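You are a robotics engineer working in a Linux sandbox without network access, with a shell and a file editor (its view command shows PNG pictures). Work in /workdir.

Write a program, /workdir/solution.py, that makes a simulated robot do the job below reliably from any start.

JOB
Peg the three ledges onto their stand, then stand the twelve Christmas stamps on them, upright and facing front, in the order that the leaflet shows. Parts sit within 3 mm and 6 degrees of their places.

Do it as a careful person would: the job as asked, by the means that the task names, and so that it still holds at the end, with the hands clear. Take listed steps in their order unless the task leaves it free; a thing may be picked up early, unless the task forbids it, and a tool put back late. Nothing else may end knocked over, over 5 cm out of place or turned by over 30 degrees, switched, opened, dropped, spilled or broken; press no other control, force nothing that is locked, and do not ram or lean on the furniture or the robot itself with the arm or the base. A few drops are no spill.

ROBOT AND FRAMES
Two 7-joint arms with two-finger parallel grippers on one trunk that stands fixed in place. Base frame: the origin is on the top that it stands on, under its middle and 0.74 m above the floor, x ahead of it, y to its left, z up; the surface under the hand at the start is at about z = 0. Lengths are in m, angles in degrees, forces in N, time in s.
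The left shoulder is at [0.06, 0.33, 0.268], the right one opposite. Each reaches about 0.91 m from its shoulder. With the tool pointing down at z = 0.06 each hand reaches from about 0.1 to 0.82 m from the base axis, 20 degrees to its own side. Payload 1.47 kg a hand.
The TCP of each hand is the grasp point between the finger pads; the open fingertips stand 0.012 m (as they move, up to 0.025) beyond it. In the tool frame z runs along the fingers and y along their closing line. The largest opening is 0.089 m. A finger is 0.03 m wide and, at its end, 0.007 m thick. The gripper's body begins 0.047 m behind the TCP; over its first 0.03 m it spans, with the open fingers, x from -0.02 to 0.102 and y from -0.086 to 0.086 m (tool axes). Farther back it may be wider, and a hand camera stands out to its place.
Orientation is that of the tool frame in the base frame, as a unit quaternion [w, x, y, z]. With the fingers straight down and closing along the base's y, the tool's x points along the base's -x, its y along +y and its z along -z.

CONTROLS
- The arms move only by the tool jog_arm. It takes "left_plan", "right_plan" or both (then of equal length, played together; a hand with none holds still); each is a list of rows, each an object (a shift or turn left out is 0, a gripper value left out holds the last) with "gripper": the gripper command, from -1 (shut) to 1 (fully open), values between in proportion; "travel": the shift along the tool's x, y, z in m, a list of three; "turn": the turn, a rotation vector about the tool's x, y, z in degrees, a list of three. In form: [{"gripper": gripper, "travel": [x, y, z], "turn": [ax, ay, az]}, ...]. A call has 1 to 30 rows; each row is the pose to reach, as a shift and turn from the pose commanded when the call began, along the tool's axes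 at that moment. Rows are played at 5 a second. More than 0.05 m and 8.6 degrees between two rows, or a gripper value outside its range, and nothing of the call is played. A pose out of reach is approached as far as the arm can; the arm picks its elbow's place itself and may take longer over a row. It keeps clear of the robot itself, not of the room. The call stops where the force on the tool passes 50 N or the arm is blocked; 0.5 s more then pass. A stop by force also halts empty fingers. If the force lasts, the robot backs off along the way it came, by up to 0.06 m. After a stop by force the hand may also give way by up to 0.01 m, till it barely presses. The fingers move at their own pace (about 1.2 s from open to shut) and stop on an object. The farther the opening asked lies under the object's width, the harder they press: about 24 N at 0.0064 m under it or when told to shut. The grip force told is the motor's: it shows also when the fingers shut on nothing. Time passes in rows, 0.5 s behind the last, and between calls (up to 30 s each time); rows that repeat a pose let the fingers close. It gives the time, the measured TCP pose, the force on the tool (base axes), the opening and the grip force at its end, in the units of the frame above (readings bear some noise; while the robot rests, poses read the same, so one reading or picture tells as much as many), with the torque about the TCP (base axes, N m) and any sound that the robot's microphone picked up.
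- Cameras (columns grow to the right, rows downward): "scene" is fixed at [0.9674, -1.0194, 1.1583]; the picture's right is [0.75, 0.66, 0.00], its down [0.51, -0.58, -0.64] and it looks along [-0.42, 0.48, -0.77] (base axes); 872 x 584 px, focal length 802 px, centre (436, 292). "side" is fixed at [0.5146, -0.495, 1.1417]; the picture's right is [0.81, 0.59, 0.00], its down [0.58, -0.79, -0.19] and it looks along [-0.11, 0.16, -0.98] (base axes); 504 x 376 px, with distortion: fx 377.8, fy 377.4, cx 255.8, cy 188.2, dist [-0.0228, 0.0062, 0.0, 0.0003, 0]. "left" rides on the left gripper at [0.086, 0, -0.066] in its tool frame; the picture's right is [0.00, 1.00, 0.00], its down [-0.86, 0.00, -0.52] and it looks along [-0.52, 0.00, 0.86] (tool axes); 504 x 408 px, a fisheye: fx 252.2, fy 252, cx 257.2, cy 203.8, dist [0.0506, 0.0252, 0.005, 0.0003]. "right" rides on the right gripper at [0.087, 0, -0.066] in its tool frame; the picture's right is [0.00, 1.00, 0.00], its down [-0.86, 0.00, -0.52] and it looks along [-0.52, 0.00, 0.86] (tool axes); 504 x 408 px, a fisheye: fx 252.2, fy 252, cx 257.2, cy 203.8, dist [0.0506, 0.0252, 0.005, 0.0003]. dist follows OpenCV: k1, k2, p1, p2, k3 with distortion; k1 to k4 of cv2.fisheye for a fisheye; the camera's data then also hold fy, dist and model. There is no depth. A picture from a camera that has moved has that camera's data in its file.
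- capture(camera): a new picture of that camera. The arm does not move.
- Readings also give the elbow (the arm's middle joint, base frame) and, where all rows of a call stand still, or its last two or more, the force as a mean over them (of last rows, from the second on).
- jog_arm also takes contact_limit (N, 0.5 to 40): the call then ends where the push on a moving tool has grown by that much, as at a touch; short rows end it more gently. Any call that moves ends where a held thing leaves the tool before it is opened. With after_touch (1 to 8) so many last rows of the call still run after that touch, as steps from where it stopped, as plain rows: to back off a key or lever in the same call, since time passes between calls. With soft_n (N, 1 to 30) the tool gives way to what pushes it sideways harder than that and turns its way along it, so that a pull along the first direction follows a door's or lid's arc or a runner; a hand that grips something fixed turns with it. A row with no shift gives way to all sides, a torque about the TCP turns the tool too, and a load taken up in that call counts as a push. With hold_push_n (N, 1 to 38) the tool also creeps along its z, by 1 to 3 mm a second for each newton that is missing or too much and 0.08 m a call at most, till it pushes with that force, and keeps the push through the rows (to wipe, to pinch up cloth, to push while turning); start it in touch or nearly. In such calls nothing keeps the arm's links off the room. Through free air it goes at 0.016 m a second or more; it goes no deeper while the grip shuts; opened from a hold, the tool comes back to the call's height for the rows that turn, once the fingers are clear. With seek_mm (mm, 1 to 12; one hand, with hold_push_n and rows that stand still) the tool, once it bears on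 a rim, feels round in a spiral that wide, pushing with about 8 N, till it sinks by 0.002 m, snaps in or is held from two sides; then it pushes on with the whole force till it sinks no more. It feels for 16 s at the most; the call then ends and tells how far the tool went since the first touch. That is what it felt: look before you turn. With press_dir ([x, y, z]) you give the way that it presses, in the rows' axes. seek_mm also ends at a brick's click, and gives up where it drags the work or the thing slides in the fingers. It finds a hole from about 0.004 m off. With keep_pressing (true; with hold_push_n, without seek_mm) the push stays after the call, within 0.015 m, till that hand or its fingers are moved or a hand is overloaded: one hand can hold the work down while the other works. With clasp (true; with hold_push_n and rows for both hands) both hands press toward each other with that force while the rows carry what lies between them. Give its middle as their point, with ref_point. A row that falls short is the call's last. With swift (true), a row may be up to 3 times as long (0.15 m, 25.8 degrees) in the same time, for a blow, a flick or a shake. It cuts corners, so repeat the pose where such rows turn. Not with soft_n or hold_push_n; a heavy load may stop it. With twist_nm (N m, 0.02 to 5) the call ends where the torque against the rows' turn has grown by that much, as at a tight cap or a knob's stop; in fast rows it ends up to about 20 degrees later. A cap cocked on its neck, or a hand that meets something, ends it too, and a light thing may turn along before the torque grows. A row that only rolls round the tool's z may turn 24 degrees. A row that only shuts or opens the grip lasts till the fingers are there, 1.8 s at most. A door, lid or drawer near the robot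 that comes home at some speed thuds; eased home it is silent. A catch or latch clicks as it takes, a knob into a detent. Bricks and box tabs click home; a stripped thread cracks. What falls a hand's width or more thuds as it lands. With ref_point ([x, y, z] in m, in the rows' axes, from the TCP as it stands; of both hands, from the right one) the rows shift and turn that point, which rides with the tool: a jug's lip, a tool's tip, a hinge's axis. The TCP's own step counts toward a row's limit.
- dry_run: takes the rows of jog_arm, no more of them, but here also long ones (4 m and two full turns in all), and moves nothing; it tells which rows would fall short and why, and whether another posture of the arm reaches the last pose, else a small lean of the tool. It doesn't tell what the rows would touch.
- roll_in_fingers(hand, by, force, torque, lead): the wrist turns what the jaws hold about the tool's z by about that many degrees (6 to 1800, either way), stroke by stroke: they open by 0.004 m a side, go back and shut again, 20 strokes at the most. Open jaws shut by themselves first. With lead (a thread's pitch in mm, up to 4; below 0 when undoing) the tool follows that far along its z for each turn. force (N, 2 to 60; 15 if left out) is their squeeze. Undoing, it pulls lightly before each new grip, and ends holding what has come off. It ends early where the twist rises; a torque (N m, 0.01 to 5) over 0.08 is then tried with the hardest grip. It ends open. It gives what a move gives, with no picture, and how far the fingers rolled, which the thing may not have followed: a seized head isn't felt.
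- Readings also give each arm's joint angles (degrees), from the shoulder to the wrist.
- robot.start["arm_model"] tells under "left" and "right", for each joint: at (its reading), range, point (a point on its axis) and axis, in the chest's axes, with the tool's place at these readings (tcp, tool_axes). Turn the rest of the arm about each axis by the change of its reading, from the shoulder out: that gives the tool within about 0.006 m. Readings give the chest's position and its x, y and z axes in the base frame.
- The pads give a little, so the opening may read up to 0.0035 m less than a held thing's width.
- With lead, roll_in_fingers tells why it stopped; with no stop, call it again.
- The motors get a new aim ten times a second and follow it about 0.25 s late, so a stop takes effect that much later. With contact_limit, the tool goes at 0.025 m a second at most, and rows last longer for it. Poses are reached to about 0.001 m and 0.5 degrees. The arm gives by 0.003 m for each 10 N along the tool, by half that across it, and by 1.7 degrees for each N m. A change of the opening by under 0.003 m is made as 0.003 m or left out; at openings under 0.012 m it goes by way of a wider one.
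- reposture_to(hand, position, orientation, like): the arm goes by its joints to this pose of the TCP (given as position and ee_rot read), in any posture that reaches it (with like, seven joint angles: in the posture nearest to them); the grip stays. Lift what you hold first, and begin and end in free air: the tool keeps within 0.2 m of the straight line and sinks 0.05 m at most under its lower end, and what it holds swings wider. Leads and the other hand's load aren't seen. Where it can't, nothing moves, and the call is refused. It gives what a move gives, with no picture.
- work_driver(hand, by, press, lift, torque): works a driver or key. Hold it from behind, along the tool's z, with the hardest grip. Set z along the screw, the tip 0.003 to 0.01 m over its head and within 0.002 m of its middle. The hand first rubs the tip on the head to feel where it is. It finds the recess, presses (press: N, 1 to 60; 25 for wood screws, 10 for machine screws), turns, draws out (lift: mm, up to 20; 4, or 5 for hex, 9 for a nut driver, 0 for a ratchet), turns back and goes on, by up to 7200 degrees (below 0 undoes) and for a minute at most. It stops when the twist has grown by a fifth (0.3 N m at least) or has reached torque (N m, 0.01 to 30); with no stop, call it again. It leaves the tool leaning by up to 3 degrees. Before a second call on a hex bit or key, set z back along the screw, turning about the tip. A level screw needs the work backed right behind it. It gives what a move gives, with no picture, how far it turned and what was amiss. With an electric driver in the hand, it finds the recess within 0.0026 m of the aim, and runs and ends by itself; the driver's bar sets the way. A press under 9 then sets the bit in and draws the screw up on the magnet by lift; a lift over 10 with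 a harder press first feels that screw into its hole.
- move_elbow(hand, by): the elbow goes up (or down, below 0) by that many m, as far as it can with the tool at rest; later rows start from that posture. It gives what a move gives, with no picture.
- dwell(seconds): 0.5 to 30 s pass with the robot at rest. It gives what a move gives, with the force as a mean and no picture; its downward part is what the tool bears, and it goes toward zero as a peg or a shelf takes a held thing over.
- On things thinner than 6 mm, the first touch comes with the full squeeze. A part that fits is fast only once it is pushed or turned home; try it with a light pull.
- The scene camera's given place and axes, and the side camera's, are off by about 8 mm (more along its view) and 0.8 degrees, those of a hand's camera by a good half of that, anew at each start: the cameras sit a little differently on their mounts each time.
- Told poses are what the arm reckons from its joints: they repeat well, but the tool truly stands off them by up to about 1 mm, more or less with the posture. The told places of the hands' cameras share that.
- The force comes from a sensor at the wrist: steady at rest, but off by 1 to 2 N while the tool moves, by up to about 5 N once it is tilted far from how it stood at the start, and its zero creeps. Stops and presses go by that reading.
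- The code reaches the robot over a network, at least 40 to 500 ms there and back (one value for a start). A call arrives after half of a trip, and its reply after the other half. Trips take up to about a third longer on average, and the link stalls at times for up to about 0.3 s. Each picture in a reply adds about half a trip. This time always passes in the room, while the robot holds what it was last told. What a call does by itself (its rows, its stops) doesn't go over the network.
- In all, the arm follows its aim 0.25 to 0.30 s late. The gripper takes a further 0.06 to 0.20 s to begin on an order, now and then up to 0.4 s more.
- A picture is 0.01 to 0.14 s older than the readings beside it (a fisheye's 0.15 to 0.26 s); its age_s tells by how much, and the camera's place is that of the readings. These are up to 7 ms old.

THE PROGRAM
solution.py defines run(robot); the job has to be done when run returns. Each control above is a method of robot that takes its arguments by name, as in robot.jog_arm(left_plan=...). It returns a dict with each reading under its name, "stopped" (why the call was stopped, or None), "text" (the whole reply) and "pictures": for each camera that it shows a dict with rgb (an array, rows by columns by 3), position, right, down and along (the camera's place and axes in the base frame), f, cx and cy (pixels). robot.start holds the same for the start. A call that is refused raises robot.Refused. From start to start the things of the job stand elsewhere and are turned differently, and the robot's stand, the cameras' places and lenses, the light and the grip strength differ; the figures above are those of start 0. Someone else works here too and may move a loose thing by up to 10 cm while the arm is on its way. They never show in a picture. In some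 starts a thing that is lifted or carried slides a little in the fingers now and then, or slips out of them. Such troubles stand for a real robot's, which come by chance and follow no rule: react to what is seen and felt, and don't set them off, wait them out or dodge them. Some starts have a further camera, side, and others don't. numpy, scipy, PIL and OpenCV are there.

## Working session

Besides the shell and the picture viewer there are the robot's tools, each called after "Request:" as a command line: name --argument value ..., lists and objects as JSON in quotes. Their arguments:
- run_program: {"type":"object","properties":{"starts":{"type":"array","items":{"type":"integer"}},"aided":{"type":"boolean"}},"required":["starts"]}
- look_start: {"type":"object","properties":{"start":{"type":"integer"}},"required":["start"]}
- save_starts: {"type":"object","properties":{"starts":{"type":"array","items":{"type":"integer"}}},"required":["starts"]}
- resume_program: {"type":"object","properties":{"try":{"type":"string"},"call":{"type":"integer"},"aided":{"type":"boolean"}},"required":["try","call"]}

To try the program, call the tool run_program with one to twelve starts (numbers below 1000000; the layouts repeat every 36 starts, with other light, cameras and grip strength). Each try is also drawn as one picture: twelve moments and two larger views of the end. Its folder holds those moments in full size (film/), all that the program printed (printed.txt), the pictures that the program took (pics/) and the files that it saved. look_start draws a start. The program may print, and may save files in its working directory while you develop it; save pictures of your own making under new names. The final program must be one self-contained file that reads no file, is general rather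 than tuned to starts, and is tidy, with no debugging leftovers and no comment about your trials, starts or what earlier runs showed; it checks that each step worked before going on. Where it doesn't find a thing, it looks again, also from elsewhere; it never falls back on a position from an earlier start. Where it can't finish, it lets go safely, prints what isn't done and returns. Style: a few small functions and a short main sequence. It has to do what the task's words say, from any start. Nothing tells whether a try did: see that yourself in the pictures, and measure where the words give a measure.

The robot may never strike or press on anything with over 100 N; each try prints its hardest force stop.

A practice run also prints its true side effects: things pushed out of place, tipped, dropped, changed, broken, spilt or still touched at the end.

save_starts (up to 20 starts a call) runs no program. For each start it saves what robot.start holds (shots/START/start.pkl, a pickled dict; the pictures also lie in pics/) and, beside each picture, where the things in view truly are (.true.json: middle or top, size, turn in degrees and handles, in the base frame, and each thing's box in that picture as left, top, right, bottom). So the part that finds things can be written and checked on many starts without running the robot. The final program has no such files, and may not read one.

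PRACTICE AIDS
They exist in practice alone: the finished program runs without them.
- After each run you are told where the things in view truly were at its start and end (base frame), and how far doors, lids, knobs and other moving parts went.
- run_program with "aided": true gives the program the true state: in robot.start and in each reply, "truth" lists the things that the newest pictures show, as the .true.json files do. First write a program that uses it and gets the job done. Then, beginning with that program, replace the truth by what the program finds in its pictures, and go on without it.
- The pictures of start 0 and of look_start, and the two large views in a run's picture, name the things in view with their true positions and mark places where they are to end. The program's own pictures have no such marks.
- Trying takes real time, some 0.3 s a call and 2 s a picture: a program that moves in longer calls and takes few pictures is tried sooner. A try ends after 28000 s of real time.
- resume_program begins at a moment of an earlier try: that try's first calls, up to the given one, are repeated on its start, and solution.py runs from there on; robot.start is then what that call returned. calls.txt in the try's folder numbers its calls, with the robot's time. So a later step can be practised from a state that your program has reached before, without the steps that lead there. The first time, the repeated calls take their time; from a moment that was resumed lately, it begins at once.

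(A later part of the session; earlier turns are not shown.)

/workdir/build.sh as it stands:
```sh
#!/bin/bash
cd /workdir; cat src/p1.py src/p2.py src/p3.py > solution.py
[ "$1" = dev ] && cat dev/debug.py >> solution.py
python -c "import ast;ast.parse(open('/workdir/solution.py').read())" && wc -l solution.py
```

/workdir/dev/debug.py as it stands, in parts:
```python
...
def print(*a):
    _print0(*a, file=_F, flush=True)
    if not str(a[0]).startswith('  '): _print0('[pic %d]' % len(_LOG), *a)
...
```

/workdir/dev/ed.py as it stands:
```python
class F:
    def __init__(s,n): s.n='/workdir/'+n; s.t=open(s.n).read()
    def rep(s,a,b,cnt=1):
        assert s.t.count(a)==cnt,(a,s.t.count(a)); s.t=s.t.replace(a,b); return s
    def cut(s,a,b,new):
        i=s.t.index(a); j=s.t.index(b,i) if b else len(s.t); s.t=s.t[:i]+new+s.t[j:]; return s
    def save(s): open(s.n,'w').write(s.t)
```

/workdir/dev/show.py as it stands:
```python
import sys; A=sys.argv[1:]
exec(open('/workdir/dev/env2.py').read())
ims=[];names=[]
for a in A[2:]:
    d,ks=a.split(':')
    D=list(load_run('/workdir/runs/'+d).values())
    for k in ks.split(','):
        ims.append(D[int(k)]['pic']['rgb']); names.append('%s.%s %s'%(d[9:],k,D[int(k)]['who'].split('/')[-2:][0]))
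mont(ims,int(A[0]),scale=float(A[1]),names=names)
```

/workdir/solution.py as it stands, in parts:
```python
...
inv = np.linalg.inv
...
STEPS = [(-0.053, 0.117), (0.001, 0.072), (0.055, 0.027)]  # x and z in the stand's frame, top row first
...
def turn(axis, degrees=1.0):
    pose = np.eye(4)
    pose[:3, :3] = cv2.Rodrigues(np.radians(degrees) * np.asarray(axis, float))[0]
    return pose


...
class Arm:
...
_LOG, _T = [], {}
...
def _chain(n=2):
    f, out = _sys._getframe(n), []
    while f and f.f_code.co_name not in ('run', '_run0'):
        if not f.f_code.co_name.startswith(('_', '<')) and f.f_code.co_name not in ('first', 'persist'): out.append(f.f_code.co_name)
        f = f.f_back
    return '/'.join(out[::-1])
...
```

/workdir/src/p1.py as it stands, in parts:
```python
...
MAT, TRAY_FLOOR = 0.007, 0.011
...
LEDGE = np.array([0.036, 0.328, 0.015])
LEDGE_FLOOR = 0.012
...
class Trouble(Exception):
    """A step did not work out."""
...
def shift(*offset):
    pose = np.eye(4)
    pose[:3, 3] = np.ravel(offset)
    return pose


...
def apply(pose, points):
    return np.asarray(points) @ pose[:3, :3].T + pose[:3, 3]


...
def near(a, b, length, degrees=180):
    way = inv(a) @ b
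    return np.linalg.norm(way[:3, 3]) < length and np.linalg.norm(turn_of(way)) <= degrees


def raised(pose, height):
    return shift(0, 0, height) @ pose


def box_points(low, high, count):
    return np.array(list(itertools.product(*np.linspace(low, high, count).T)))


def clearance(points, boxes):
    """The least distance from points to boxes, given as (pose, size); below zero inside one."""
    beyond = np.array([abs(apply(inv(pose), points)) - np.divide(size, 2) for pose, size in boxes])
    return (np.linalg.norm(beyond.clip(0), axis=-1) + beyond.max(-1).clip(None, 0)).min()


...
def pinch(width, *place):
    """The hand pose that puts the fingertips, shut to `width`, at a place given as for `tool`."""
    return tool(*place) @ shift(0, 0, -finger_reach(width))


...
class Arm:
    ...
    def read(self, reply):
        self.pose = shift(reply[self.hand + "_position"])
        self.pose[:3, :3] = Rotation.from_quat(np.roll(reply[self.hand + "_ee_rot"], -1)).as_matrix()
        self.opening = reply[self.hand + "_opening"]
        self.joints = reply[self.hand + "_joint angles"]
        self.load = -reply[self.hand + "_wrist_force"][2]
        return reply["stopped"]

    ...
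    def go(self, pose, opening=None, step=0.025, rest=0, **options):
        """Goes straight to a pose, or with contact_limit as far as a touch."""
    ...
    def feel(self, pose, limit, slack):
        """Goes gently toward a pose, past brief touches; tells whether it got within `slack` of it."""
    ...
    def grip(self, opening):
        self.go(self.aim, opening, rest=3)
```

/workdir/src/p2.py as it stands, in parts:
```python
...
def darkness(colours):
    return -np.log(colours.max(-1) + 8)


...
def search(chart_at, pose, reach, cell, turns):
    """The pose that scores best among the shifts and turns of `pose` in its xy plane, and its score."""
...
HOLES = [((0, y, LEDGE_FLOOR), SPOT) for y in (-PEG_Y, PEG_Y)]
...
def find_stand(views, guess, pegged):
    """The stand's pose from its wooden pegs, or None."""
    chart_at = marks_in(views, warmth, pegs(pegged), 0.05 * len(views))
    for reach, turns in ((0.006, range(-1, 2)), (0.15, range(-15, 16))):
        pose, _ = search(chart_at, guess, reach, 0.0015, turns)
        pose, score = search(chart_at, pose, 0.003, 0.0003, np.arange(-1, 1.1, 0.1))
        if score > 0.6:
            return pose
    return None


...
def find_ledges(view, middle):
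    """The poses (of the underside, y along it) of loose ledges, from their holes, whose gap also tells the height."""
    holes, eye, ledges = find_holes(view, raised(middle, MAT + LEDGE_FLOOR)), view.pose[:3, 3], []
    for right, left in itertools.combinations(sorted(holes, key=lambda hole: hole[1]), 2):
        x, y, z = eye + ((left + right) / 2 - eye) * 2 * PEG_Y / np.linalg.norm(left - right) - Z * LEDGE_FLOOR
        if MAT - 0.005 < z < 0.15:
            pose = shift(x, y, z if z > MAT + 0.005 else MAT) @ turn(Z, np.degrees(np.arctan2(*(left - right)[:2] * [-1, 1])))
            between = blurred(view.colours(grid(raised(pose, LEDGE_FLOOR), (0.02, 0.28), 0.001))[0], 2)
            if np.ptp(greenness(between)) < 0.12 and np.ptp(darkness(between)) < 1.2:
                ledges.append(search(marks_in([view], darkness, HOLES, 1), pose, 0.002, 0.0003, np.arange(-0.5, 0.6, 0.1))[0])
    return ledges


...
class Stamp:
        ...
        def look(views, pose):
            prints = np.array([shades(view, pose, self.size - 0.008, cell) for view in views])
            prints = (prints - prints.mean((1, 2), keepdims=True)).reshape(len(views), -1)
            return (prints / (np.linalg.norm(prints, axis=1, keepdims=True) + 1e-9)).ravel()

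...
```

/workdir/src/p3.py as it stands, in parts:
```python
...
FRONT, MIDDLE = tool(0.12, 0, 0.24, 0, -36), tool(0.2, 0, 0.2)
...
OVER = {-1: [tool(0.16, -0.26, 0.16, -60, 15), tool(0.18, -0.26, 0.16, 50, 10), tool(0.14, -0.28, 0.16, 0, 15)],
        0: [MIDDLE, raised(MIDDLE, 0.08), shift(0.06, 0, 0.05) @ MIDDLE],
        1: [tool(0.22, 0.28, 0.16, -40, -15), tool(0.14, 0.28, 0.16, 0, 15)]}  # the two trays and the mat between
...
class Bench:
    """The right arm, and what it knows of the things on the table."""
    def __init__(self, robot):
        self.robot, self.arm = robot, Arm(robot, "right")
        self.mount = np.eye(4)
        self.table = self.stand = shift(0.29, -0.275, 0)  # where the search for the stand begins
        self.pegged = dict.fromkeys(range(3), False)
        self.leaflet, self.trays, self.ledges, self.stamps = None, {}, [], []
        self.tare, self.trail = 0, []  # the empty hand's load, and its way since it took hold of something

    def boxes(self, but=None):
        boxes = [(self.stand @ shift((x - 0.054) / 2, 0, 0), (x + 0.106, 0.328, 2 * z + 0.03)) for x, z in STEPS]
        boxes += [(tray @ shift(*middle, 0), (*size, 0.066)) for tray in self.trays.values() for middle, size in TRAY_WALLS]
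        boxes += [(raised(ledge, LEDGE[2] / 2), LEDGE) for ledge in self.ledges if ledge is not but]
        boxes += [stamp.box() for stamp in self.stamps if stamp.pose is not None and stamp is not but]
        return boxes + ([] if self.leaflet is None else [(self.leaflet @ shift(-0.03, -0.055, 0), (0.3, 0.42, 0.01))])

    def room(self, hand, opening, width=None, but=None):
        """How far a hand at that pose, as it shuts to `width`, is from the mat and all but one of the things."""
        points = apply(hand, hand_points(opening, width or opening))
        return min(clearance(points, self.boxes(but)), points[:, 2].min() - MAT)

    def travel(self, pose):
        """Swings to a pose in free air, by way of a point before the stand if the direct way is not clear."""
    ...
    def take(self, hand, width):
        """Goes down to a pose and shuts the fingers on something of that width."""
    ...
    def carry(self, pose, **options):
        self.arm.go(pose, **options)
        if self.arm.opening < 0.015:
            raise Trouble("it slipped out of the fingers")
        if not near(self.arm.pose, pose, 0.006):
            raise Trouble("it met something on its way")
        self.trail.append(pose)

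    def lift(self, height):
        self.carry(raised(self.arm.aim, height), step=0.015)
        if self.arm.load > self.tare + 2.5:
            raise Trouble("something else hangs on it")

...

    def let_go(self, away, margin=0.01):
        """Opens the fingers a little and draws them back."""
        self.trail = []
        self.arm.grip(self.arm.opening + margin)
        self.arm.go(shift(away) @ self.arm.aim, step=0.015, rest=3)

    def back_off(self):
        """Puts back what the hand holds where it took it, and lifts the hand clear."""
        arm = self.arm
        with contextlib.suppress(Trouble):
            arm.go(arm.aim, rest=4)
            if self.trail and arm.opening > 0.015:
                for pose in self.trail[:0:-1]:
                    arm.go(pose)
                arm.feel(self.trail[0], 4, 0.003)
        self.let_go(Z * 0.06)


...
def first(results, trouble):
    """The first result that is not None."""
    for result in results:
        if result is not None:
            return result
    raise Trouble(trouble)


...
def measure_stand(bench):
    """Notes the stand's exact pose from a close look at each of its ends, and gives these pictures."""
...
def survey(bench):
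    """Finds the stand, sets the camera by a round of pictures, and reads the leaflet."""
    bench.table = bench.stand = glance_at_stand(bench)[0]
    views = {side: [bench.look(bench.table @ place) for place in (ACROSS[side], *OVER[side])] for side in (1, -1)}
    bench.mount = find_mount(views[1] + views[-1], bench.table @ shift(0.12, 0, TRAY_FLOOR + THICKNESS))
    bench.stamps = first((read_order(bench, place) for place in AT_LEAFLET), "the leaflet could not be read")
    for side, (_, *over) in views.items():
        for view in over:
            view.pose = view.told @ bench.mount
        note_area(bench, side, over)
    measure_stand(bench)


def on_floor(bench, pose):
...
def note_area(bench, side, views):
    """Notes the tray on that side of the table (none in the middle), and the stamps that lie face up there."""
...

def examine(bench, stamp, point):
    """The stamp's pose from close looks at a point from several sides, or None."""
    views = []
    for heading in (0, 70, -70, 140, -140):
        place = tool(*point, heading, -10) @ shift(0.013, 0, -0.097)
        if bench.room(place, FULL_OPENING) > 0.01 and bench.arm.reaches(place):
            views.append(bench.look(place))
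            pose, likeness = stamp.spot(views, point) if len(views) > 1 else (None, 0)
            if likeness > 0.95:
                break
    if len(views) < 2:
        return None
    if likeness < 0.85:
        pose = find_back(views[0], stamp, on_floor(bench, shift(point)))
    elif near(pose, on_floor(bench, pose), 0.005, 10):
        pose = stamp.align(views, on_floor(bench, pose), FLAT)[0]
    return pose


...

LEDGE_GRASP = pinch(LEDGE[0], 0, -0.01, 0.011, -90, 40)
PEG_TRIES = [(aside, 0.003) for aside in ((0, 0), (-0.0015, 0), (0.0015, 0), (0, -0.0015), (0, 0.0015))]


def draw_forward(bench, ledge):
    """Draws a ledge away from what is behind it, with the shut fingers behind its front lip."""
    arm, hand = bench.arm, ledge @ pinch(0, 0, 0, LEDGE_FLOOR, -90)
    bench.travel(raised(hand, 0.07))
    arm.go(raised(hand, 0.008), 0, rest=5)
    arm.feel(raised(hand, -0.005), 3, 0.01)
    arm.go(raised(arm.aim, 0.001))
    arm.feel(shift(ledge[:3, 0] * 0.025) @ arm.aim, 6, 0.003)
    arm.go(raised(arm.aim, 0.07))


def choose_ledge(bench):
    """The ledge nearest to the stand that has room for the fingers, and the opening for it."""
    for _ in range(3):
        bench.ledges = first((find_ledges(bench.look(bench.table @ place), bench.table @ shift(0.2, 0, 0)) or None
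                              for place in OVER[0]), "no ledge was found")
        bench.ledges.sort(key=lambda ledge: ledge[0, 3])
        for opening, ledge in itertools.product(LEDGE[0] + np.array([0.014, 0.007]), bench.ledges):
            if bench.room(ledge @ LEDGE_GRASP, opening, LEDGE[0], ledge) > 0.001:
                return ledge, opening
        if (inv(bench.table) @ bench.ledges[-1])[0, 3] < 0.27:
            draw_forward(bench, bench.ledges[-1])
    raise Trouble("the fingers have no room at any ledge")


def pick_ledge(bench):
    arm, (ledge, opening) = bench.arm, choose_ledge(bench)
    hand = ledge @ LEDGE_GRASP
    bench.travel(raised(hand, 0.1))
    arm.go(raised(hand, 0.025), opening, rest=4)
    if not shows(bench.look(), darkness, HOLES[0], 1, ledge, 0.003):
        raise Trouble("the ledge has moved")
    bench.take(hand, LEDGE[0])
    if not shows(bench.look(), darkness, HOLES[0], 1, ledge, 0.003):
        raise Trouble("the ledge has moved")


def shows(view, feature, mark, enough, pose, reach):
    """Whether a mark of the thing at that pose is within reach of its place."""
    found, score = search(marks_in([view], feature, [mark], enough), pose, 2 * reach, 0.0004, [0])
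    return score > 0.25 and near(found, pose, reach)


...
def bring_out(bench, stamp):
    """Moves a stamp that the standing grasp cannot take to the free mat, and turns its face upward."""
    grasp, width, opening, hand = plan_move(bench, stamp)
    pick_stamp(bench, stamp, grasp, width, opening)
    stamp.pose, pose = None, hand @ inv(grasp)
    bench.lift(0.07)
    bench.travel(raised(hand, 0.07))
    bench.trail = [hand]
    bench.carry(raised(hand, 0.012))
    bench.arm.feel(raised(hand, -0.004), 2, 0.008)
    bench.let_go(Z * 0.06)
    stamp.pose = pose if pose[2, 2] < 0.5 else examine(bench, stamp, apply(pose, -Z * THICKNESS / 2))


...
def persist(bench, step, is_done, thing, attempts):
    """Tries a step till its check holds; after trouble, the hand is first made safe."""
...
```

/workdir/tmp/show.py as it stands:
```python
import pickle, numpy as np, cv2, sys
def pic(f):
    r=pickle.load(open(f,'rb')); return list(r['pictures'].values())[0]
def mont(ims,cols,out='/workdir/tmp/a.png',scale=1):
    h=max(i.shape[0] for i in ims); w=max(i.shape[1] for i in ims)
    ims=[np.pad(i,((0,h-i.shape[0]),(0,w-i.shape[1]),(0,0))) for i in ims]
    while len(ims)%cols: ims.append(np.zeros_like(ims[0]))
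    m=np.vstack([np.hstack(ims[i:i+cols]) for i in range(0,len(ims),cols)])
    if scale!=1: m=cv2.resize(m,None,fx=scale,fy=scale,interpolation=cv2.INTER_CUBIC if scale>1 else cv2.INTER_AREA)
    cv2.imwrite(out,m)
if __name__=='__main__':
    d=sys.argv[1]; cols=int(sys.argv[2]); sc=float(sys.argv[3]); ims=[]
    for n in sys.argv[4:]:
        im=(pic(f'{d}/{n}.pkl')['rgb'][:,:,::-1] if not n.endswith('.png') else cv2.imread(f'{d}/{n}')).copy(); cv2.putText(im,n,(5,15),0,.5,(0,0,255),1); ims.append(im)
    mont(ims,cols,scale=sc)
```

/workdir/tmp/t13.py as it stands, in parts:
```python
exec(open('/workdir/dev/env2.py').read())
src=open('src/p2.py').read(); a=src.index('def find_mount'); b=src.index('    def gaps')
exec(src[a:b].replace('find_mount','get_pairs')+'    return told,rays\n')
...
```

```bash
cd /workdir && python - <<'E'
exec(open('/workdir/dev/ed.py').read())
F('src/p2.py').rep("np.ptp(darkness(between)) < 1.2:", "np.ptp(darkness(between), axis=0).mean() < 0.25:").rep('''    for reach, turns in ((0.006, range(-1, 2)), (0.15, range(-15, 16))):
        pose, _ = search(chart_at, guess, reach, 0.0015, turns)
''','''    for reach, swivel, least in ((0.006, 1, 0.6), (0.15, 15, 0.6), (0.006, 1, 0.4)):
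        pose, _ = search(chart_at, guess, reach, 0.0015, range(-swivel, swivel + 1))
''').rep("        if score > 0.6:\n","        if score > least:\n").save()
f=F('src/p3.py')
f.rep("self.leaflet, self.trays, self.ledges, self.stamps = None, {}, [], []\n", "self.leaflet, self.trays, self.stamps = None, {}, []\n        self.ledges, self.laid = [], []  # the loose ledges, and where some are known to lie right side up\n")
f.rep("if self.arm.opening < 0.015:","if self.arm.opening < 0.002:").rep("arm.opening > 0.015:","arm.opening > 0.002:")
f.rep('''        note_area(bench, side, over)
    measure_stand(bench)
''','''        note_area(bench, side, over)
    measure_stand(bench)
    bench.laid = note_ledges(bench, 3)
''')
f.rep('''def examine(bench''','''def note_ledges(bench, count):
    """Notes and gives the loose ledges, the highest and rearmost first; looks again till that many are found."""
    ledges = []
    for place in (*OVER[0], FRONT):
        if len(ledges) < count:
            found = find_ledges(bench.look(bench.table @ place), bench.table @ shift(0.1, 0, 0))
            ledges += [ledge for ledge in found if not any(near(ledge, other, 0.012) for other in ledges)]
    if not ledges:
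        raise Trouble("no ledge was found")
    bench.ledges = sorted(ledges, key=lambda ledge: (-ledge[2, 3], ledge[0, 3]))
    return bench.ledges


def examine(bench''')
f.cut('LEDGE_GRASP = pinch','def shows(view','''LEDGE_GRASP = pinch(LEDGE[0], 0, -0.01, 0.011, -90, 40)
LIP_GRASP = pinch(0.018, 0.0165, 0, LEDGE_FLOOR, -90)
PEG_TRIES = [(aside, 0.003) for aside in ((0, 0), (-0.0015, 0), (0.0015, 0), (0, -0.0015), (0, 0.0015))]


def turn_over(bench, ledge, slot):
    raise Trouble("no lip")


def lay_out(bench, ledge):
    """Takes a ledge by its front lip and lays it where the mat is most free; one with no lip on top is turned."""
    arm, hand, body = bench.arm, ledge @ LIP_GRASP, box_points(-LEDGE / 2, LEDGE / 2, 5)
    slot = max((bench.table @ shift(x, 0, MAT) for x in np.arange(0.125, 0.27, 0.005)),
               key=lambda slot: clearance(apply(slot, body), bench.boxes(ledge)))
    bench.travel(raised(hand, 0.07))
    arm.go(raised(hand, 0.02), 0.018, rest=5)
    arm.feel(raised(hand, -0.01), 3, 0.003)
    arm.grip(0)
    if arm.opening < 0.002:
        bench.let_go(Z * 0.07)
        return turn_over(bench, ledge, slot)
    bench.trail = [arm.aim]
    bench.carry(raised(arm.aim, 0.02), step=0.01)
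    bench.put_down(slot @ LIP_GRASP)
    bench.laid.append(slot)


def choose_ledge(bench, count):
    """The rearmost ledge with room for the fingers, and the opening for it; any that lie astray are laid out first."""
    for _ in range(5):
        ledges = note_ledges(bench, count)
        astray = [ledge for ledge in ledges if not any(near(ledge, laid, 0.005, 3) for laid in bench.laid)]
        for ledge, opening in itertools.product(ledges, LEDGE[0] + np.array([0.014, 0.007])):
            if not astray and bench.room(ledge @ LEDGE_GRASP, opening, LEDGE[0], ledge) > 0.001:
                bench.laid = [other for other in ledges if other is not ledge]
                return ledge, opening
        lay_out(bench, (astray or ledges)[0])
    raise Trouble("no ledge comes to lie flat and free")


def pick_ledge(bench, ledge, opening):
    hand = ledge @ LEDGE_GRASP
    bench.travel(raised(hand, 0.1))
    bench.arm.go(raised(hand, 0.025), opening, rest=4)
    if not shows(bench.look(), darkness, HOLES[0], 1, ledge, 0.003):
        raise Trouble("the ledge has moved")
    bench.take(hand, LEDGE[0])
    if not shows(bench.look(), darkness, HOLES[0], 1, ledge, 0.003):
        raise Trouble("the ledge has moved")


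''')
f.rep('''    pick_ledge(bench)
    seat = bench.stand @ shift(x, 0, z) @ LEDGE_GRASP
    bench.lift(0.02)
''','''    pick_ledge(bench, *choose_ledge(bench, row + 1))
    seat = bench.stand @ shift(x, 0, z) @ LEDGE_GRASP
    bench.lift(0.02)
    bench.carry(bench.stand @ shift(0.135, 0, MAT + 0.02) @ LEDGE_GRASP, contact_limit=6)
''')
f.rep('''    def let_go(self''','''    def put_down(self, pose):
        """Carries what is held level till it is over a pose, sets it down there and lets go."""
        self.carry(raised(pose, self.arm.aim[2, 3] - pose[2, 3]))
        self.trail = [pose]
        self.carry(raised(pose, 0.012), contact_limit=4)
        self.arm.feel(raised(pose, -0.004), 2, 0.008)
        self.let_go(Z * 0.06)

    def let_go(self''')
f.save()
E
cat > /tmp/r.py <<'E'
exec(open('/workdir/dev/env2.py').read())
b=Bench.__new__(Bench); b.stand=b.table=np.eye(4); b.trays={}; b.stamps=[]; b.leaflet=None
for x in (0.129,0.125,0.12,0.115):
    L=shift(x,0,MAT); b.ledges=[L,shift(0.195,0,MAT)]
    print(x,[round(b.room(L@LEDGE_GRASP,o,LEDGE[0],L)*1000,1) for o in (0.05,0.043)])
E
python /tmp/r.py
```

```text
0.129 [np.float64(1.4), np.float64(1.4)]
0.125 [np.float64(1.4), np.float64(1.4)]
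0.12 [np.float64(-3.0), np.float64(0.5)]
0.115 [np.float64(-5.5), np.float64(-3.0)]
```

```bash
cd /workdir && python - <<'E'
exec(open('/workdir/dev/ed.py').read())
f=F('src/p3.py')
f.cut('    def put_down(self','    def let_go(self','''    def put_down(self, pose):
        """Lowers what is held onto the mat and lets go."""
        self.trail = [pose]
        self.carry(raised(pose, 0.012))
        self.arm.feel(raised(pose, -0.004), 2, 0.008)
        self.let_go(Z * 0.06)

''')
f.rep('''    bench.put_down(slot @ LIP_GRASP)
''','''    bench.carry(raised(slot, arm.aim[2, 3] - (slot @ LIP_GRASP)[2, 3]) @ LIP_GRASP)
    bench.put_down(slot @ LIP_GRASP)
''')
f.rep('''    bench.trail = [hand]
    bench.carry(raised(hand, 0.012))
    bench.arm.feel(raised(hand, -0.004), 2, 0.008)
    bench.let_go(Z * 0.06)
''','''    bench.put_down(hand)
''')
f.save()
E
cat > dev/x_drop2.py <<'E'

import random as _random
_DROP = dict(x=None)
def _ledges(bench):
    out = [(*(apply(inv(bench.stand), t['centre']) * 1000).round().astype(int).tolist(), round(t['yaw']), t['tilt']) for t in _T['stamp ledge']]
    return [o for o in out if not (o[4] == 0 and (any(abs(o[0] - x * 1000) < 3 and abs(o[2] - z * 1000 - 7.5) < 2 for x, z in STEPS) or o[0] in (194, 195, 196, 259, 260, 261, 262)))]
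_carry0 = Bench.carry
def _carry(self, pose, **k):
    x0, x1 = (apply(inv(self.stand), p[:3, 3])[0] for p in (self.arm.aim, pose))
    if _DROP['x'] is not None and 'lay_out' not in _chain() and 'turn_over' not in _chain() and x1 < _DROP['x'] < x0:
        self.arm.go(shift((pose - self.arm.aim)[:3, 3] * (x0 - _DROP['x']) / (x0 - x1)) @ self.arm.aim)
        self.arm.grip(0.042); self.arm.grip(0); self.look()
        x = _DROP['x']; _DROP['x'] = None
        raise Trouble('INJ %.0f %s' % (x * 1000, _ledges(self)))
    _carry0(self, pose, **k)
Bench.carry = _carry
def _run0(robot):
    bench, left = Bench(robot), Arm(robot, "left")
    left.go(shift(0.36, 0.5, 0.34) @ turn(Z, 45) @ shift(-left.aim[:3, 3]) @ left.aim, step=0.04)
    survey(bench)
    rnd = _random.Random(int(robot.start['right_position'][0] * 1e6) + int(robot.start['pictures']['right']['rgb'].sum()))
    first_row = rnd.choice((2, 1, 0))
    for row in (2, 1, 0):
        _DROP['x'] = rnd.uniform(STEPS[row][0] + 0.003, 0.1) if row <= first_row else None
        try: ok = persist(bench, peg_ledge, ledge_is_on, row, 3)
        except Trouble as t: ok = False; print(t)
        if not ok: print('FAILED', _ledges(bench)); return
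E
./build.sh dev; cat dev/x_drop2.py >> solution.py
```

```text
1106 solution.py
```

Request:
run_program --starts '[1,6,7,9,10,12,13,15]' --aided true

```text
start 1: the program ran to its end; ended at 413 s after 203 calls; force stops 0; side effects: none; picture: runs/023_start1/film.png
truly, at the start (base frame, m): ledge stand middle [0.277, -0.315, 0.07], turned 90.0 degrees; stamp ledge middle [0.538, -0.319, 0.015], turned 90.0 degrees; stamp ledge middle [0.472, -0.315, 0.015], turned 90.0 degrees; stamp ledge middle [0.406, -0.311, 0.015], turned 90.0 degrees; sled stamp middle [0.313, -0.577, 0.023], turned 84.0 degrees; robin stamp middle [0.487, 0.033, 0.023], turned 91.0 degrees; drum stamp middle [0.4, -0.577, 0.023], turned 91.0 degrees; bow stamp middle [0.487, -0.663, 0.023], turned 96.0 degrees; cocoa stamp middle [0.4, -0.663, 0.023], turned 91.0 degrees; wool hat stamp middle [0.313, 0.033, 0.023], turned 92.0 degrees; pudding stamp middle [0.487, -0.577, 0.023], turned 96.0 degrees; skate stamp middle [0.487, -0.053, 0.023], turned 95.0 degrees; snowman stamp middle [0.4, 0.033, 0.023], turned 84.0 degrees; candy cane stamp middle [0.4, -0.053, 0.023], turned 96.0 degrees; cottage stamp middle [0.313, -0.663, 0.023], turned 91.0 degrees; lantern stamp middle [0.313, -0.053, 0.023], turned 90.0 degrees
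truly, at the end (base frame, m): ledge stand middle [0.277, -0.315, 0.07], turned 90.0 degrees; stamp ledge middle [0.257, -0.315, 0.105], turned 90.0 degrees; stamp ledge middle [0.278, -0.315, 0.08], turned 90.0 degrees; stamp ledge middle [0.332, -0.316, 0.035], turned 90.0 degrees; sled stamp middle [0.313, -0.577, 0.023], turned 84.0 degrees; robin stamp middle [0.487, 0.033, 0.023], turned 91.0 degrees; drum stamp middle [0.4, -0.577, 0.023], turned 91.0 degrees; bow stamp middle [0.487, -0.663, 0.023], turned 96.0 degrees; cocoa stamp middle [0.4, -0.663, 0.023], turned 91.0 degrees; wool hat stamp middle [0.313, 0.033, 0.023], turned 92.0 degrees; pudding stamp middle [0.487, -0.577, 0.023], turned 96.0 degrees; skate stamp middle [0.487, -0.053, 0.023], turned 95.0 degrees; snowman stamp middle [0.4, 0.033, 0.023], turned 84.0 degrees; candy cane stamp middle [0.4, -0.053, 0.023], turned 96.0 degrees; cottage stamp middle [0.313, -0.663, 0.023], turned 91.0 degrees; lantern stamp middle [0.313, -0.053, 0.023], turned 90.0 degrees
[pic 22] peg_ledge 1: INJ 57 [(56, 1, 50, 89, 0)]
[pic 37] peg_ledge 0: INJ -27 [(-20, 0, 105, 90, 82)]
[pic 43] peg_ledge 0: no ledge was found
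[pic 49] peg_ledge 0: no ledge was found
[pic 51] FAILED [(-20, 0, 105, 90, 82)]
[pic 51] END cpu 54.816526477

start 6: the program ran to its end; ended at 341 s after 163 calls; force stops 0; side effects: none; picture: runs/023_start6/film.png
truly, at the start (base frame, m): ledge stand middle [0.331, -0.27, 0.07], turned 90.0 degrees; stamp ledge middle [0.592, -0.274, 0.015], turned 90.0 degrees; stamp ledge middle [0.526, -0.27, 0.015], turned 90.0 degrees; stamp ledge middle [0.459, -0.266, 0.015], turned 90.0 degrees; sled stamp middle [0.367, -0.532, 0.023], turned 85.0 degrees; robin stamp middle [0.539, 0.078, 0.023], turned 91.0 degrees; drum stamp middle [0.454, -0.532, 0.023], turned 91.0 degrees; bow stamp middle [0.542, -0.618, 0.023], turned 96.0 degrees; cocoa stamp middle [0.455, -0.618, 0.023], turned 91.0 degrees; wool hat stamp middle [0.365, 0.078, 0.023], turned 92.0 degrees; pudding stamp middle [0.541, -0.532, 0.023], turned 96.0 degrees; skate stamp middle [0.54, -0.008, 0.023], turned 95.0 degrees; snowman stamp middle [0.452, 0.078, 0.023], turned 84.0 degrees; candy cane stamp middle [0.453, -0.008, 0.023], turned 96.0 degrees; cottage stamp middle [0.368, -0.618, 0.023], turned 92.0 degrees; lantern stamp middle [0.366, -0.008, 0.023], turned 90.0 degrees
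truly, at the end (base frame, m): ledge stand middle [0.331, -0.27, 0.07], turned 90.0 degrees; stamp ledge middle [0.446, -0.269, 0.015], turned 91.0 degrees; stamp ledge middle [0.332, -0.27, 0.08], turned 90.0 degrees; stamp ledge middle [0.385, -0.27, 0.035], turned 90.0 degrees; sled stamp middle [0.367, -0.532, 0.023], turned 85.0 degrees; robin stamp middle [0.539, 0.078, 0.023], turned 91.0 degrees; drum stamp middle [0.454, -0.532, 0.023], turned 91.0 degrees; bow stamp middle [0.542, -0.618, 0.023], turned 96.0 degrees; cocoa stamp middle [0.455, -0.618, 0.023], turned 91.0 degrees; wool hat stamp middle [0.365, 0.078, 0.023], turned 92.0 degrees; pudding stamp middle [0.541, -0.532, 0.023], turned 96.0 degrees; skate stamp middle [0.54, -0.008, 0.023], turned 95.0 degrees; snowman stamp middle [0.452, 0.078, 0.023], turned 84.0 degrees; candy cane stamp middle [0.453, -0.008, 0.023], turned 96.0 degrees; cottage stamp middle [0.368, -0.618, 0.023], turned 92.0 degrees; lantern stamp middle [0.366, -0.008, 0.023], turned 90.0 degrees
[pic 26] peg_ledge 0: the ledge has moved
[pic 33] peg_ledge 0: INJ 83 [(115, 1, 15, 91, 180)]
[pic 36] peg_ledge 0: no lip
[pic 38] FAILED [(115, 1, 15, 91, 180)]
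[pic 38] END cpu 52.768038784000005

start 7: the program ran to its end; ended at 208 s after 106 calls; force stops 0; side effects: none; picture: runs/023_start7/film.png
truly, at the start (base frame, m): ledge stand middle [0.281, -0.297, 0.07], turned 90.0 degrees; stamp ledge middle [0.542, -0.299, 0.015], turned 90.0 degrees; stamp ledge middle [0.476, -0.295, 0.015], turned 90.0 degrees; stamp ledge middle [0.41, -0.292, 0.015], turned 90.0 degrees; sled stamp middle [0.319, -0.559, 0.023], turned 85.0 degrees; robin stamp middle [0.488, 0.053, 0.023], turned 91.0 degrees; drum stamp middle [0.406, -0.558, 0.023], turned 91.0 degrees; bow stamp middle [0.494, -0.643, 0.023], turned 97.0 degrees; cocoa stamp middle [0.407, -0.644, 0.023], turned 92.0 degrees; wool hat stamp middle [0.314, 0.051, 0.023], turned 93.0 degrees; pudding stamp middle [0.493, -0.557, 0.023], turned 96.0 degrees; skate stamp middle [0.489, -0.033, 0.023], turned 95.0 degrees; snowman stamp middle [0.401, 0.052, 0.023], turned 84.0 degrees; candy cane stamp middle [0.402, -0.034, 0.023], turned 96.0 degrees; cottage stamp middle [0.32, -0.645, 0.023], turned 92.0 degrees; lantern stamp middle [0.315, -0.035, 0.023], turned 91.0 degrees
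truly, at the end (base frame, m): ledge stand middle [0.281, -0.297, 0.07], turned 90.0 degrees; stamp ledge middle [0.542, -0.299, 0.015], turned 90.0 degrees; stamp ledge middle [0.476, -0.295, 0.015], turned 90.0 degrees; stamp ledge middle [0.373, -0.296, 0.025], turned 90.0 degrees; sled stamp middle [0.319, -0.559, 0.023], turned 85.0 degrees; robin stamp middle [0.488, 0.053, 0.023], turned 91.0 degrees; drum stamp middle [0.406, -0.558, 0.023], turned 91.0 degrees; bow stamp middle [0.494, -0.643, 0.023], turned 97.0 degrees; cocoa stamp middle [0.407, -0.644, 0.023], turned 92.0 degrees; wool hat stamp middle [0.314, 0.051, 0.023], turned 93.0 degrees; pudding stamp middle [0.493, -0.557, 0.023], turned 96.0 degrees; skate stamp middle [0.489, -0.033, 0.023], turned 95.0 degrees; snowman stamp middle [0.401, 0.052, 0.023], turned 84.0 degrees; candy cane stamp middle [0.402, -0.034, 0.023], turned 96.0 degrees; cottage stamp middle [0.32, -0.645, 0.023], turned 92.0 degrees; lantern stamp middle [0.315, -0.035, 0.023], turned 91.0 degrees
[pic 17] peg_ledge 2: INJ 70 [(93, -1, 24, 91, 40)]
[pic 20] peg_ledge 2: no lip
[pic 23] peg_ledge 2: no lip
[pic 25] FAILED [(91, -1, 25, 90, 44)]
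[pic 25] END cpu 51.071846375999996

start 9: the program ran to its end; ended at 275 s after 139 calls; force stops 0; side effects: none; picture: runs/023_start9/film.png
truly, at the start (base frame, m): ledge stand middle [0.327, -0.265, 0.07], turned 90.0 degrees; stamp ledge middle [0.588, -0.269, 0.015], turned 90.0 degrees; stamp ledge middle [0.522, -0.265, 0.015], turned 90.0 degrees; stamp ledge middle [0.456, -0.261, 0.015], turned 90.0 degrees; sled stamp middle [0.363, -0.527, 0.023], turned 84.0 degrees; robin stamp middle [0.537, 0.083, 0.023], turned 91.0 degrees; drum stamp middle [0.45, -0.527, 0.023], turned 91.0 degrees; bow stamp middle [0.537, -0.613, 0.023], turned 96.0 degrees; cocoa stamp middle [0.45, -0.613, 0.023], turned 91.0 degrees; wool hat stamp middle [0.363, 0.083, 0.023], turned 92.0 degrees; pudding stamp middle [0.537, -0.527, 0.023], turned 96.0 degrees; skate stamp middle [0.537, -0.003, 0.023], turned 95.0 degrees; snowman stamp middle [0.45, 0.083, 0.023], turned 84.0 degrees; candy cane stamp middle [0.45, -0.003, 0.023], turned 96.0 degrees; cottage stamp middle [0.363, -0.613, 0.023], turned 91.0 degrees; lantern stamp middle [0.363, -0.003, 0.023], turned 90.0 degrees
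truly, at the end (base frame, m): ledge stand middle [0.327, -0.265, 0.07], turned 90.0 degrees; stamp ledge middle [0.318, -0.266, 0.095], turned 90.0 degrees; stamp ledge middle [0.328, -0.265, 0.08], turned 90.0 degrees; stamp ledge middle [0.382, -0.265, 0.035], turned 90.0 degrees; sled stamp middle [0.363, -0.527, 0.023], turned 84.0 degrees; robin stamp middle [0.537, 0.083, 0.023], turned 91.0 degrees; drum stamp middle [0.45, -0.527, 0.023], turned 91.0 degrees; bow stamp middle [0.537, -0.613, 0.023], turned 96.0 degrees; cocoa stamp middle [0.45, -0.613, 0.023], turned 91.0 degrees; wool hat stamp middle [0.363, 0.083, 0.023], turned 92.0 degrees; pudding stamp middle [0.537, -0.527, 0.023], turned 96.0 degrees; skate stamp middle [0.537, -0.003, 0.023], turned 95.0 degrees; snowman stamp middle [0.45, 0.083, 0.023], turned 84.0 degrees; candy cane stamp middle [0.45, -0.003, 0.023], turned 96.0 degrees; cottage stamp middle [0.363, -0.613, 0.023], turned 91.0 degrees; lantern stamp middle [0.363, -0.003, 0.023], turned 90.0 degrees
[pic 29] peg_ledge 0: INJ -34 [(-9, -2, 95, 90, 0)]
[pic 38] the stand's pegs were not found
[pic 38] FAILED [(-10, -1, 95, 90, 0)]
[pic 38] END cpu 56.614266395

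start 10: the program ran to its end; ended at 366 s after 176 calls; force stops 0; side effects: none; picture: runs/023_start10/film.png
truly, at the start (base frame, m): ledge stand middle [0.277, -0.315, 0.07], turned 90.0 degrees; stamp ledge middle [0.538, -0.319, 0.015], turned 90.0 degrees; stamp ledge middle [0.472, -0.315, 0.015], turned 90.0 degrees; stamp ledge middle [0.406, -0.311, 0.015], turned 90.0 degrees; sled stamp middle [0.313, -0.577, 0.023], turned 84.0 degrees; robin stamp middle [0.487, 0.033, 0.023], turned 91.0 degrees; drum stamp middle [0.4, -0.577, 0.023], turned 91.0 degrees; bow stamp middle [0.487, -0.663, 0.023], turned 96.0 degrees; cocoa stamp middle [0.4, -0.663, 0.023], turned 91.0 degrees; wool hat stamp middle [0.313, 0.033, 0.023], turned 92.0 degrees; pudding stamp middle [0.487, -0.577, 0.023], turned 96.0 degrees; skate stamp middle [0.487, -0.053, 0.023], turned 95.0 degrees; snowman stamp middle [0.4, 0.033, 0.023], turned 84.0 degrees; candy cane stamp middle [0.4, -0.053, 0.023], turned 96.0 degrees; cottage stamp middle [0.313, -0.663, 0.023], turned 91.0 degrees; lantern stamp middle [0.313, -0.053, 0.023], turned 90.0 degrees
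truly, at the end (base frame, m): ledge stand middle [0.288, -0.287, 0.07], turned 90.0 degrees; stamp ledge middle [0.289, -0.286, 0.08], turned 90.0 degrees; stamp ledge middle [0.343, -0.287, 0.035], turned 90.0 degrees; stamp ledge middle [0.394, -0.286, 0.014], turned 90.0 degrees; sled stamp middle [0.313, -0.577, 0.023], turned 84.0 degrees; robin stamp middle [0.487, 0.033, 0.023], turned 91.0 degrees; drum stamp middle [0.4, -0.577, 0.023], turned 91.0 degrees; bow stamp middle [0.487, -0.663, 0.023], turned 96.0 degrees; cocoa stamp middle [0.4, -0.663, 0.023], turned 91.0 degrees; wool hat stamp middle [0.313, 0.033, 0.023], turned 92.0 degrees; pudding stamp middle [0.487, -0.577, 0.023], turned 96.0 degrees; skate stamp middle [0.487, -0.053, 0.023], turned 95.0 degrees; snowman stamp middle [0.4, 0.033, 0.023], turned 84.0 degrees; candy cane stamp middle [0.4, -0.053, 0.023], turned 96.0 degrees; cottage stamp middle [0.313, -0.663, 0.023], turned 91.0 degrees; lantern stamp middle [0.313, -0.053, 0.023], turned 90.0 degrees
[pic 32] peg_ledge 0: INJ 67 [(106, 0, 15, 90, 180)]
[pic 35] peg_ledge 0: no lip
[pic 38] peg_ledge 0: no lip
[pic 40] FAILED [(106, 1, 14, 90, 180)]
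[pic 40] END cpu 56.249970041999994

start 12: the program ran to its end; ended at 428 s after 195 calls; force stops 0; side effects: none; picture: runs/023_start12/film.png
truly, at the start (base frame, m): ledge stand middle [0.277, -0.315, 0.07], turned 90.0 degrees; stamp ledge middle [0.538, -0.319, 0.015], turned 90.0 degrees; stamp ledge middle [0.472, -0.315, 0.015], turned 90.0 degrees; stamp ledge middle [0.406, -0.311, 0.015], turned 90.0 degrees; sled stamp middle [0.313, -0.577, 0.023], turned 84.0 degrees; robin stamp middle [0.487, 0.033, 0.023], turned 91.0 degrees; drum stamp middle [0.4, -0.577, 0.023], turned 91.0 degrees; bow stamp middle [0.487, -0.663, 0.023], turned 96.0 degrees; cocoa stamp middle [0.4, -0.663, 0.023], turned 91.0 degrees; wool hat stamp middle [0.313, 0.033, 0.023], turned 92.0 degrees; pudding stamp middle [0.487, -0.577, 0.023], turned 96.0 degrees; skate stamp middle [0.487, -0.053, 0.023], turned 95.0 degrees; snowman stamp middle [0.4, 0.033, 0.023], turned 84.0 degrees; candy cane stamp middle [0.4, -0.053, 0.023], turned 96.0 degrees; cottage stamp middle [0.313, -0.663, 0.023], turned 91.0 degrees; lantern stamp middle [0.313, -0.053, 0.023], turned 90.0 degrees
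truly, at the end (base frame, m): ledge stand middle [0.277, -0.315, 0.07], turned 90.0 degrees; stamp ledge middle [0.223, -0.315, 0.125], turned 90.0 degrees; stamp ledge middle [0.278, -0.315, 0.08], turned 90.0 degrees; stamp ledge middle [0.332, -0.315, 0.035], turned 90.0 degrees; sled stamp middle [0.313, -0.577, 0.023], turned 84.0 degrees; robin stamp middle [0.487, 0.033, 0.023], turned 91.0 degrees; drum stamp middle [0.4, -0.577, 0.023], turned 91.0 degrees; bow stamp middle [0.487, -0.663, 0.023], turned 96.0 degrees; cocoa stamp middle [0.4, -0.663, 0.023], turned 91.0 degrees; wool hat stamp middle [0.313, 0.033, 0.023], turned 92.0 degrees; pudding stamp middle [0.487, -0.577, 0.023], turned 96.0 degrees; skate stamp middle [0.487, -0.053, 0.023], turned 95.0 degrees; snowman stamp middle [0.4, 0.033, 0.023], turned 84.0 degrees; candy cane stamp middle [0.4, -0.053, 0.023], turned 96.0 degrees; cottage stamp middle [0.313, -0.663, 0.023], turned 91.0 degrees; lantern stamp middle [0.313, -0.053, 0.023], turned 90.0 degrees
[pic 20] peg_ledge 1: the ledge has moved
[pic 33] peg_ledge 0: INJ 19 [(17, -1, 95, 90, 0)]
[pic 45] END cpu 55.988217634

start 13: the program ran to its end; ended at 248 s after 127 calls; force stops 0; side effects: none; picture: runs/023_start13/film.png
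truly, at the start (base frame, m): ledge stand middle [0.331, -0.287, 0.07], turned 90.0 degrees; stamp ledge middle [0.592, -0.291, 0.015], turned 90.0 degrees; stamp ledge middle [0.526, -0.287, 0.015], turned 90.0 degrees; stamp ledge middle [0.46, -0.283, 0.015], turned 90.0 degrees; sled stamp middle [0.368, -0.549, 0.023], turned 85.0 degrees; robin stamp middle [0.54, 0.061, 0.023], turned 91.0 degrees; drum stamp middle [0.455, -0.549, 0.023], turned 91.0 degrees; bow stamp middle [0.542, -0.635, 0.023], turned 96.0 degrees; cocoa stamp middle [0.455, -0.635, 0.023], turned 91.0 degrees; wool hat stamp middle [0.366, 0.061, 0.023], turned 92.0 degrees; pudding stamp middle [0.542, -0.549, 0.023], turned 96.0 degrees; skate stamp middle [0.54, -0.025, 0.023], turned 95.0 degrees; snowman stamp middle [0.453, 0.061, 0.023], turned 84.0 degrees; candy cane stamp middle [0.453, -0.025, 0.023], turned 96.0 degrees; cottage stamp middle [0.368, -0.635, 0.023], turned 92.0 degrees; lantern stamp middle [0.366, -0.025, 0.023], turned 90.0 degrees
truly, at the end (base frame, m): ledge stand middle [0.331, -0.287, 0.07], turned 90.0 degrees; stamp ledge middle [0.592, -0.291, 0.015], turned 90.0 degrees; stamp ledge middle [0.458, -0.287, 0.015], turned 91.0 degrees; stamp ledge middle [0.386, -0.287, 0.035], turned 90.0 degrees; sled stamp middle [0.368, -0.549, 0.023], turned 85.0 degrees; robin stamp middle [0.54, 0.061, 0.023], turned 91.0 degrees; drum stamp middle [0.455, -0.549, 0.023], turned 91.0 degrees; bow stamp middle [0.542, -0.635, 0.023], turned 96.0 degrees; cocoa stamp middle [0.455, -0.635, 0.023], turned 91.0 degrees; wool hat stamp middle [0.366, 0.061, 0.023], turned 92.0 degrees; pudding stamp middle [0.542, -0.549, 0.023], turned 96.0 degrees;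 skate stamp middle [0.54, -0.025, 0.023], turned 95.0 degrees; snowman stamp middle [0.453, 0.061, 0.023], turned 84.0 degrees; candy cane stamp middle [0.453, -0.025, 0.023], turned 96.0 degrees; cottage stamp middle [0.368, -0.635, 0.023], turned 92.0 degrees; lantern stamp middle [0.366, -0.025, 0.023], turned 90.0 degrees
[pic 22] peg_ledge 1: INJ 89 [(126, -1, 15, 91, 180)]
[pic 25] peg_ledge 1: no lip
[pic 28] peg_ledge 1: no lip
[pic 30] FAILED [(127, -1, 15, 91, 180)]
[pic 30] END cpu 51.887469418

start 15: the program ran to its end; ended at 294 s after 157 calls; force stops 0; side effects: none; picture: runs/023_start15/film.png
truly, at the start (base frame, m): ledge stand middle [0.287, -0.337, 0.07], turned 90.0 degrees; stamp ledge middle [0.548, -0.341, 0.015], turned 90.0 degrees; stamp ledge middle [0.482, -0.337, 0.015], turned 90.0 degrees; stamp ledge middle [0.416, -0.333, 0.015], turned 90.0 degrees; sled stamp middle [0.322, -0.599, 0.023], turned 84.0 degrees; robin stamp middle [0.497, 0.011, 0.023], turned 91.0 degrees; drum stamp middle [0.409, -0.599, 0.023], turned 91.0 degrees; bow stamp middle [0.496, -0.685, 0.023], turned 96.0 degrees; cocoa stamp middle [0.409, -0.685, 0.023], turned 91.0 degrees; wool hat stamp middle [0.323, 0.011, 0.023], turned 92.0 degrees; pudding stamp middle [0.496, -0.599, 0.023], turned 96.0 degrees; skate stamp middle [0.497, -0.075, 0.023], turned 94.0 degrees; snowman stamp middle [0.41, 0.011, 0.023], turned 84.0 degrees; candy cane stamp middle [0.41, -0.075, 0.023], turned 96.0 degrees; cottage stamp middle [0.322, -0.685, 0.023], turned 91.0 degrees; lantern stamp middle [0.323, -0.075, 0.023], turned 90.0 degrees
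truly, at the end (base frame, m): ledge stand middle [0.287, -0.337, 0.07], turned 90.0 degrees; stamp ledge middle [0.328, -0.337, 0.058], turned 90.0 degrees; stamp ledge middle [0.288, -0.336, 0.08], turned 90.0 degrees; stamp ledge middle [0.342, -0.337, 0.035], turned 90.0 degrees; sled stamp middle [0.322, -0.599, 0.023], turned 84.0 degrees; robin stamp middle [0.497, 0.011, 0.023], turned 91.0 degrees; drum stamp middle [0.409, -0.599, 0.023], turned 91.0 degrees; bow stamp middle [0.496, -0.685, 0.023], turned 96.0 degrees; cocoa stamp middle [0.409, -0.685, 0.023], turned 91.0 degrees; wool hat stamp middle [0.323, 0.011, 0.023], turned 92.0 degrees; pudding stamp middle [0.496, -0.599, 0.023], turned 96.0 degrees; skate stamp middle [0.497, -0.075, 0.023], turned 94.0 degrees; snowman stamp middle [0.41, 0.011, 0.023], turned 84.0 degrees; candy cane stamp middle [0.41, -0.075, 0.023], turned 96.0 degrees; cottage stamp middle [0.322, -0.685, 0.023], turned 91.0 degrees; lantern stamp middle [0.323, -0.075, 0.023], turned 90.0 degrees
[pic 28] peg_ledge 0: INJ 41 [(42, 0, 58, 90, 57)]
[pic 34] peg_ledge 0: no ledge was found
[pic 40] peg_ledge 0: no ledge was found
[pic 42] FAILED [(39, 0, 58, 90, 57)]
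[pic 42] END cpu 53.896484342
```

```bash
cd /workdir && grep "pic 0[34]" runs/023_start1/dbg.txt | cut -c1-90 | sed -n 7,18p; grep "pic 03" runs/023_start9/dbg.txt | cut -c1-90; python dev/show.py 3 1 023_start1:37,38,42 023_start15:29,30,33 023_start9:30,31,37
```

```text
  [pic 036 call 151] peg_ledge/look
  [pic 037 call 158] ledge_is_on/measure_stand/look
  [pic 038 call 161] ledge_is_on/measure_stand/look
  [pic 039 call 164] peg_ledge/choose_ledge/note_ledges/look
  [pic 040 call 167] peg_ledge/choose_ledge/note_ledges/look
  [pic 041 call 170] peg_ledge/choose_ledge/note_ledges/look
  [pic 042 call 173] peg_ledge/choose_ledge/note_ledges/look
  [pic 043 call 179] ledge_is_on/measure_stand/look
  [pic 044 call 182] ledge_is_on/measure_stand/look
  [pic 045 call 185] peg_ledge/choose_ledge/note_ledges/look
  [pic 046 call 188] peg_ledge/choose_ledge/note_ledges/look
  [pic 047 call 191] peg_ledge/choose_ledge/note_ledges/look
  [pic 030 call 118] ledge_is_on/measure_stand/look
  [pic 031 call 121] ledge_is_on/measure_stand/glance_at_stand/look
  [pic 032 call 124] ledge_is_on/measure_stand/look
  [pic 033 call 127] ledge_is_on/measure_stand/look
  [pic 034 call 130] ledge_is_on/measure_stand/glance_at_stand/look
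  [pic 035 call 133] ledge_is_on/measure_stand/look
  [pic 036 call 136] ledge_is_on/measure_stand/look
  [pic 037 call 139] ledge_is_on/measure_stand/glance_at_stand/look
```

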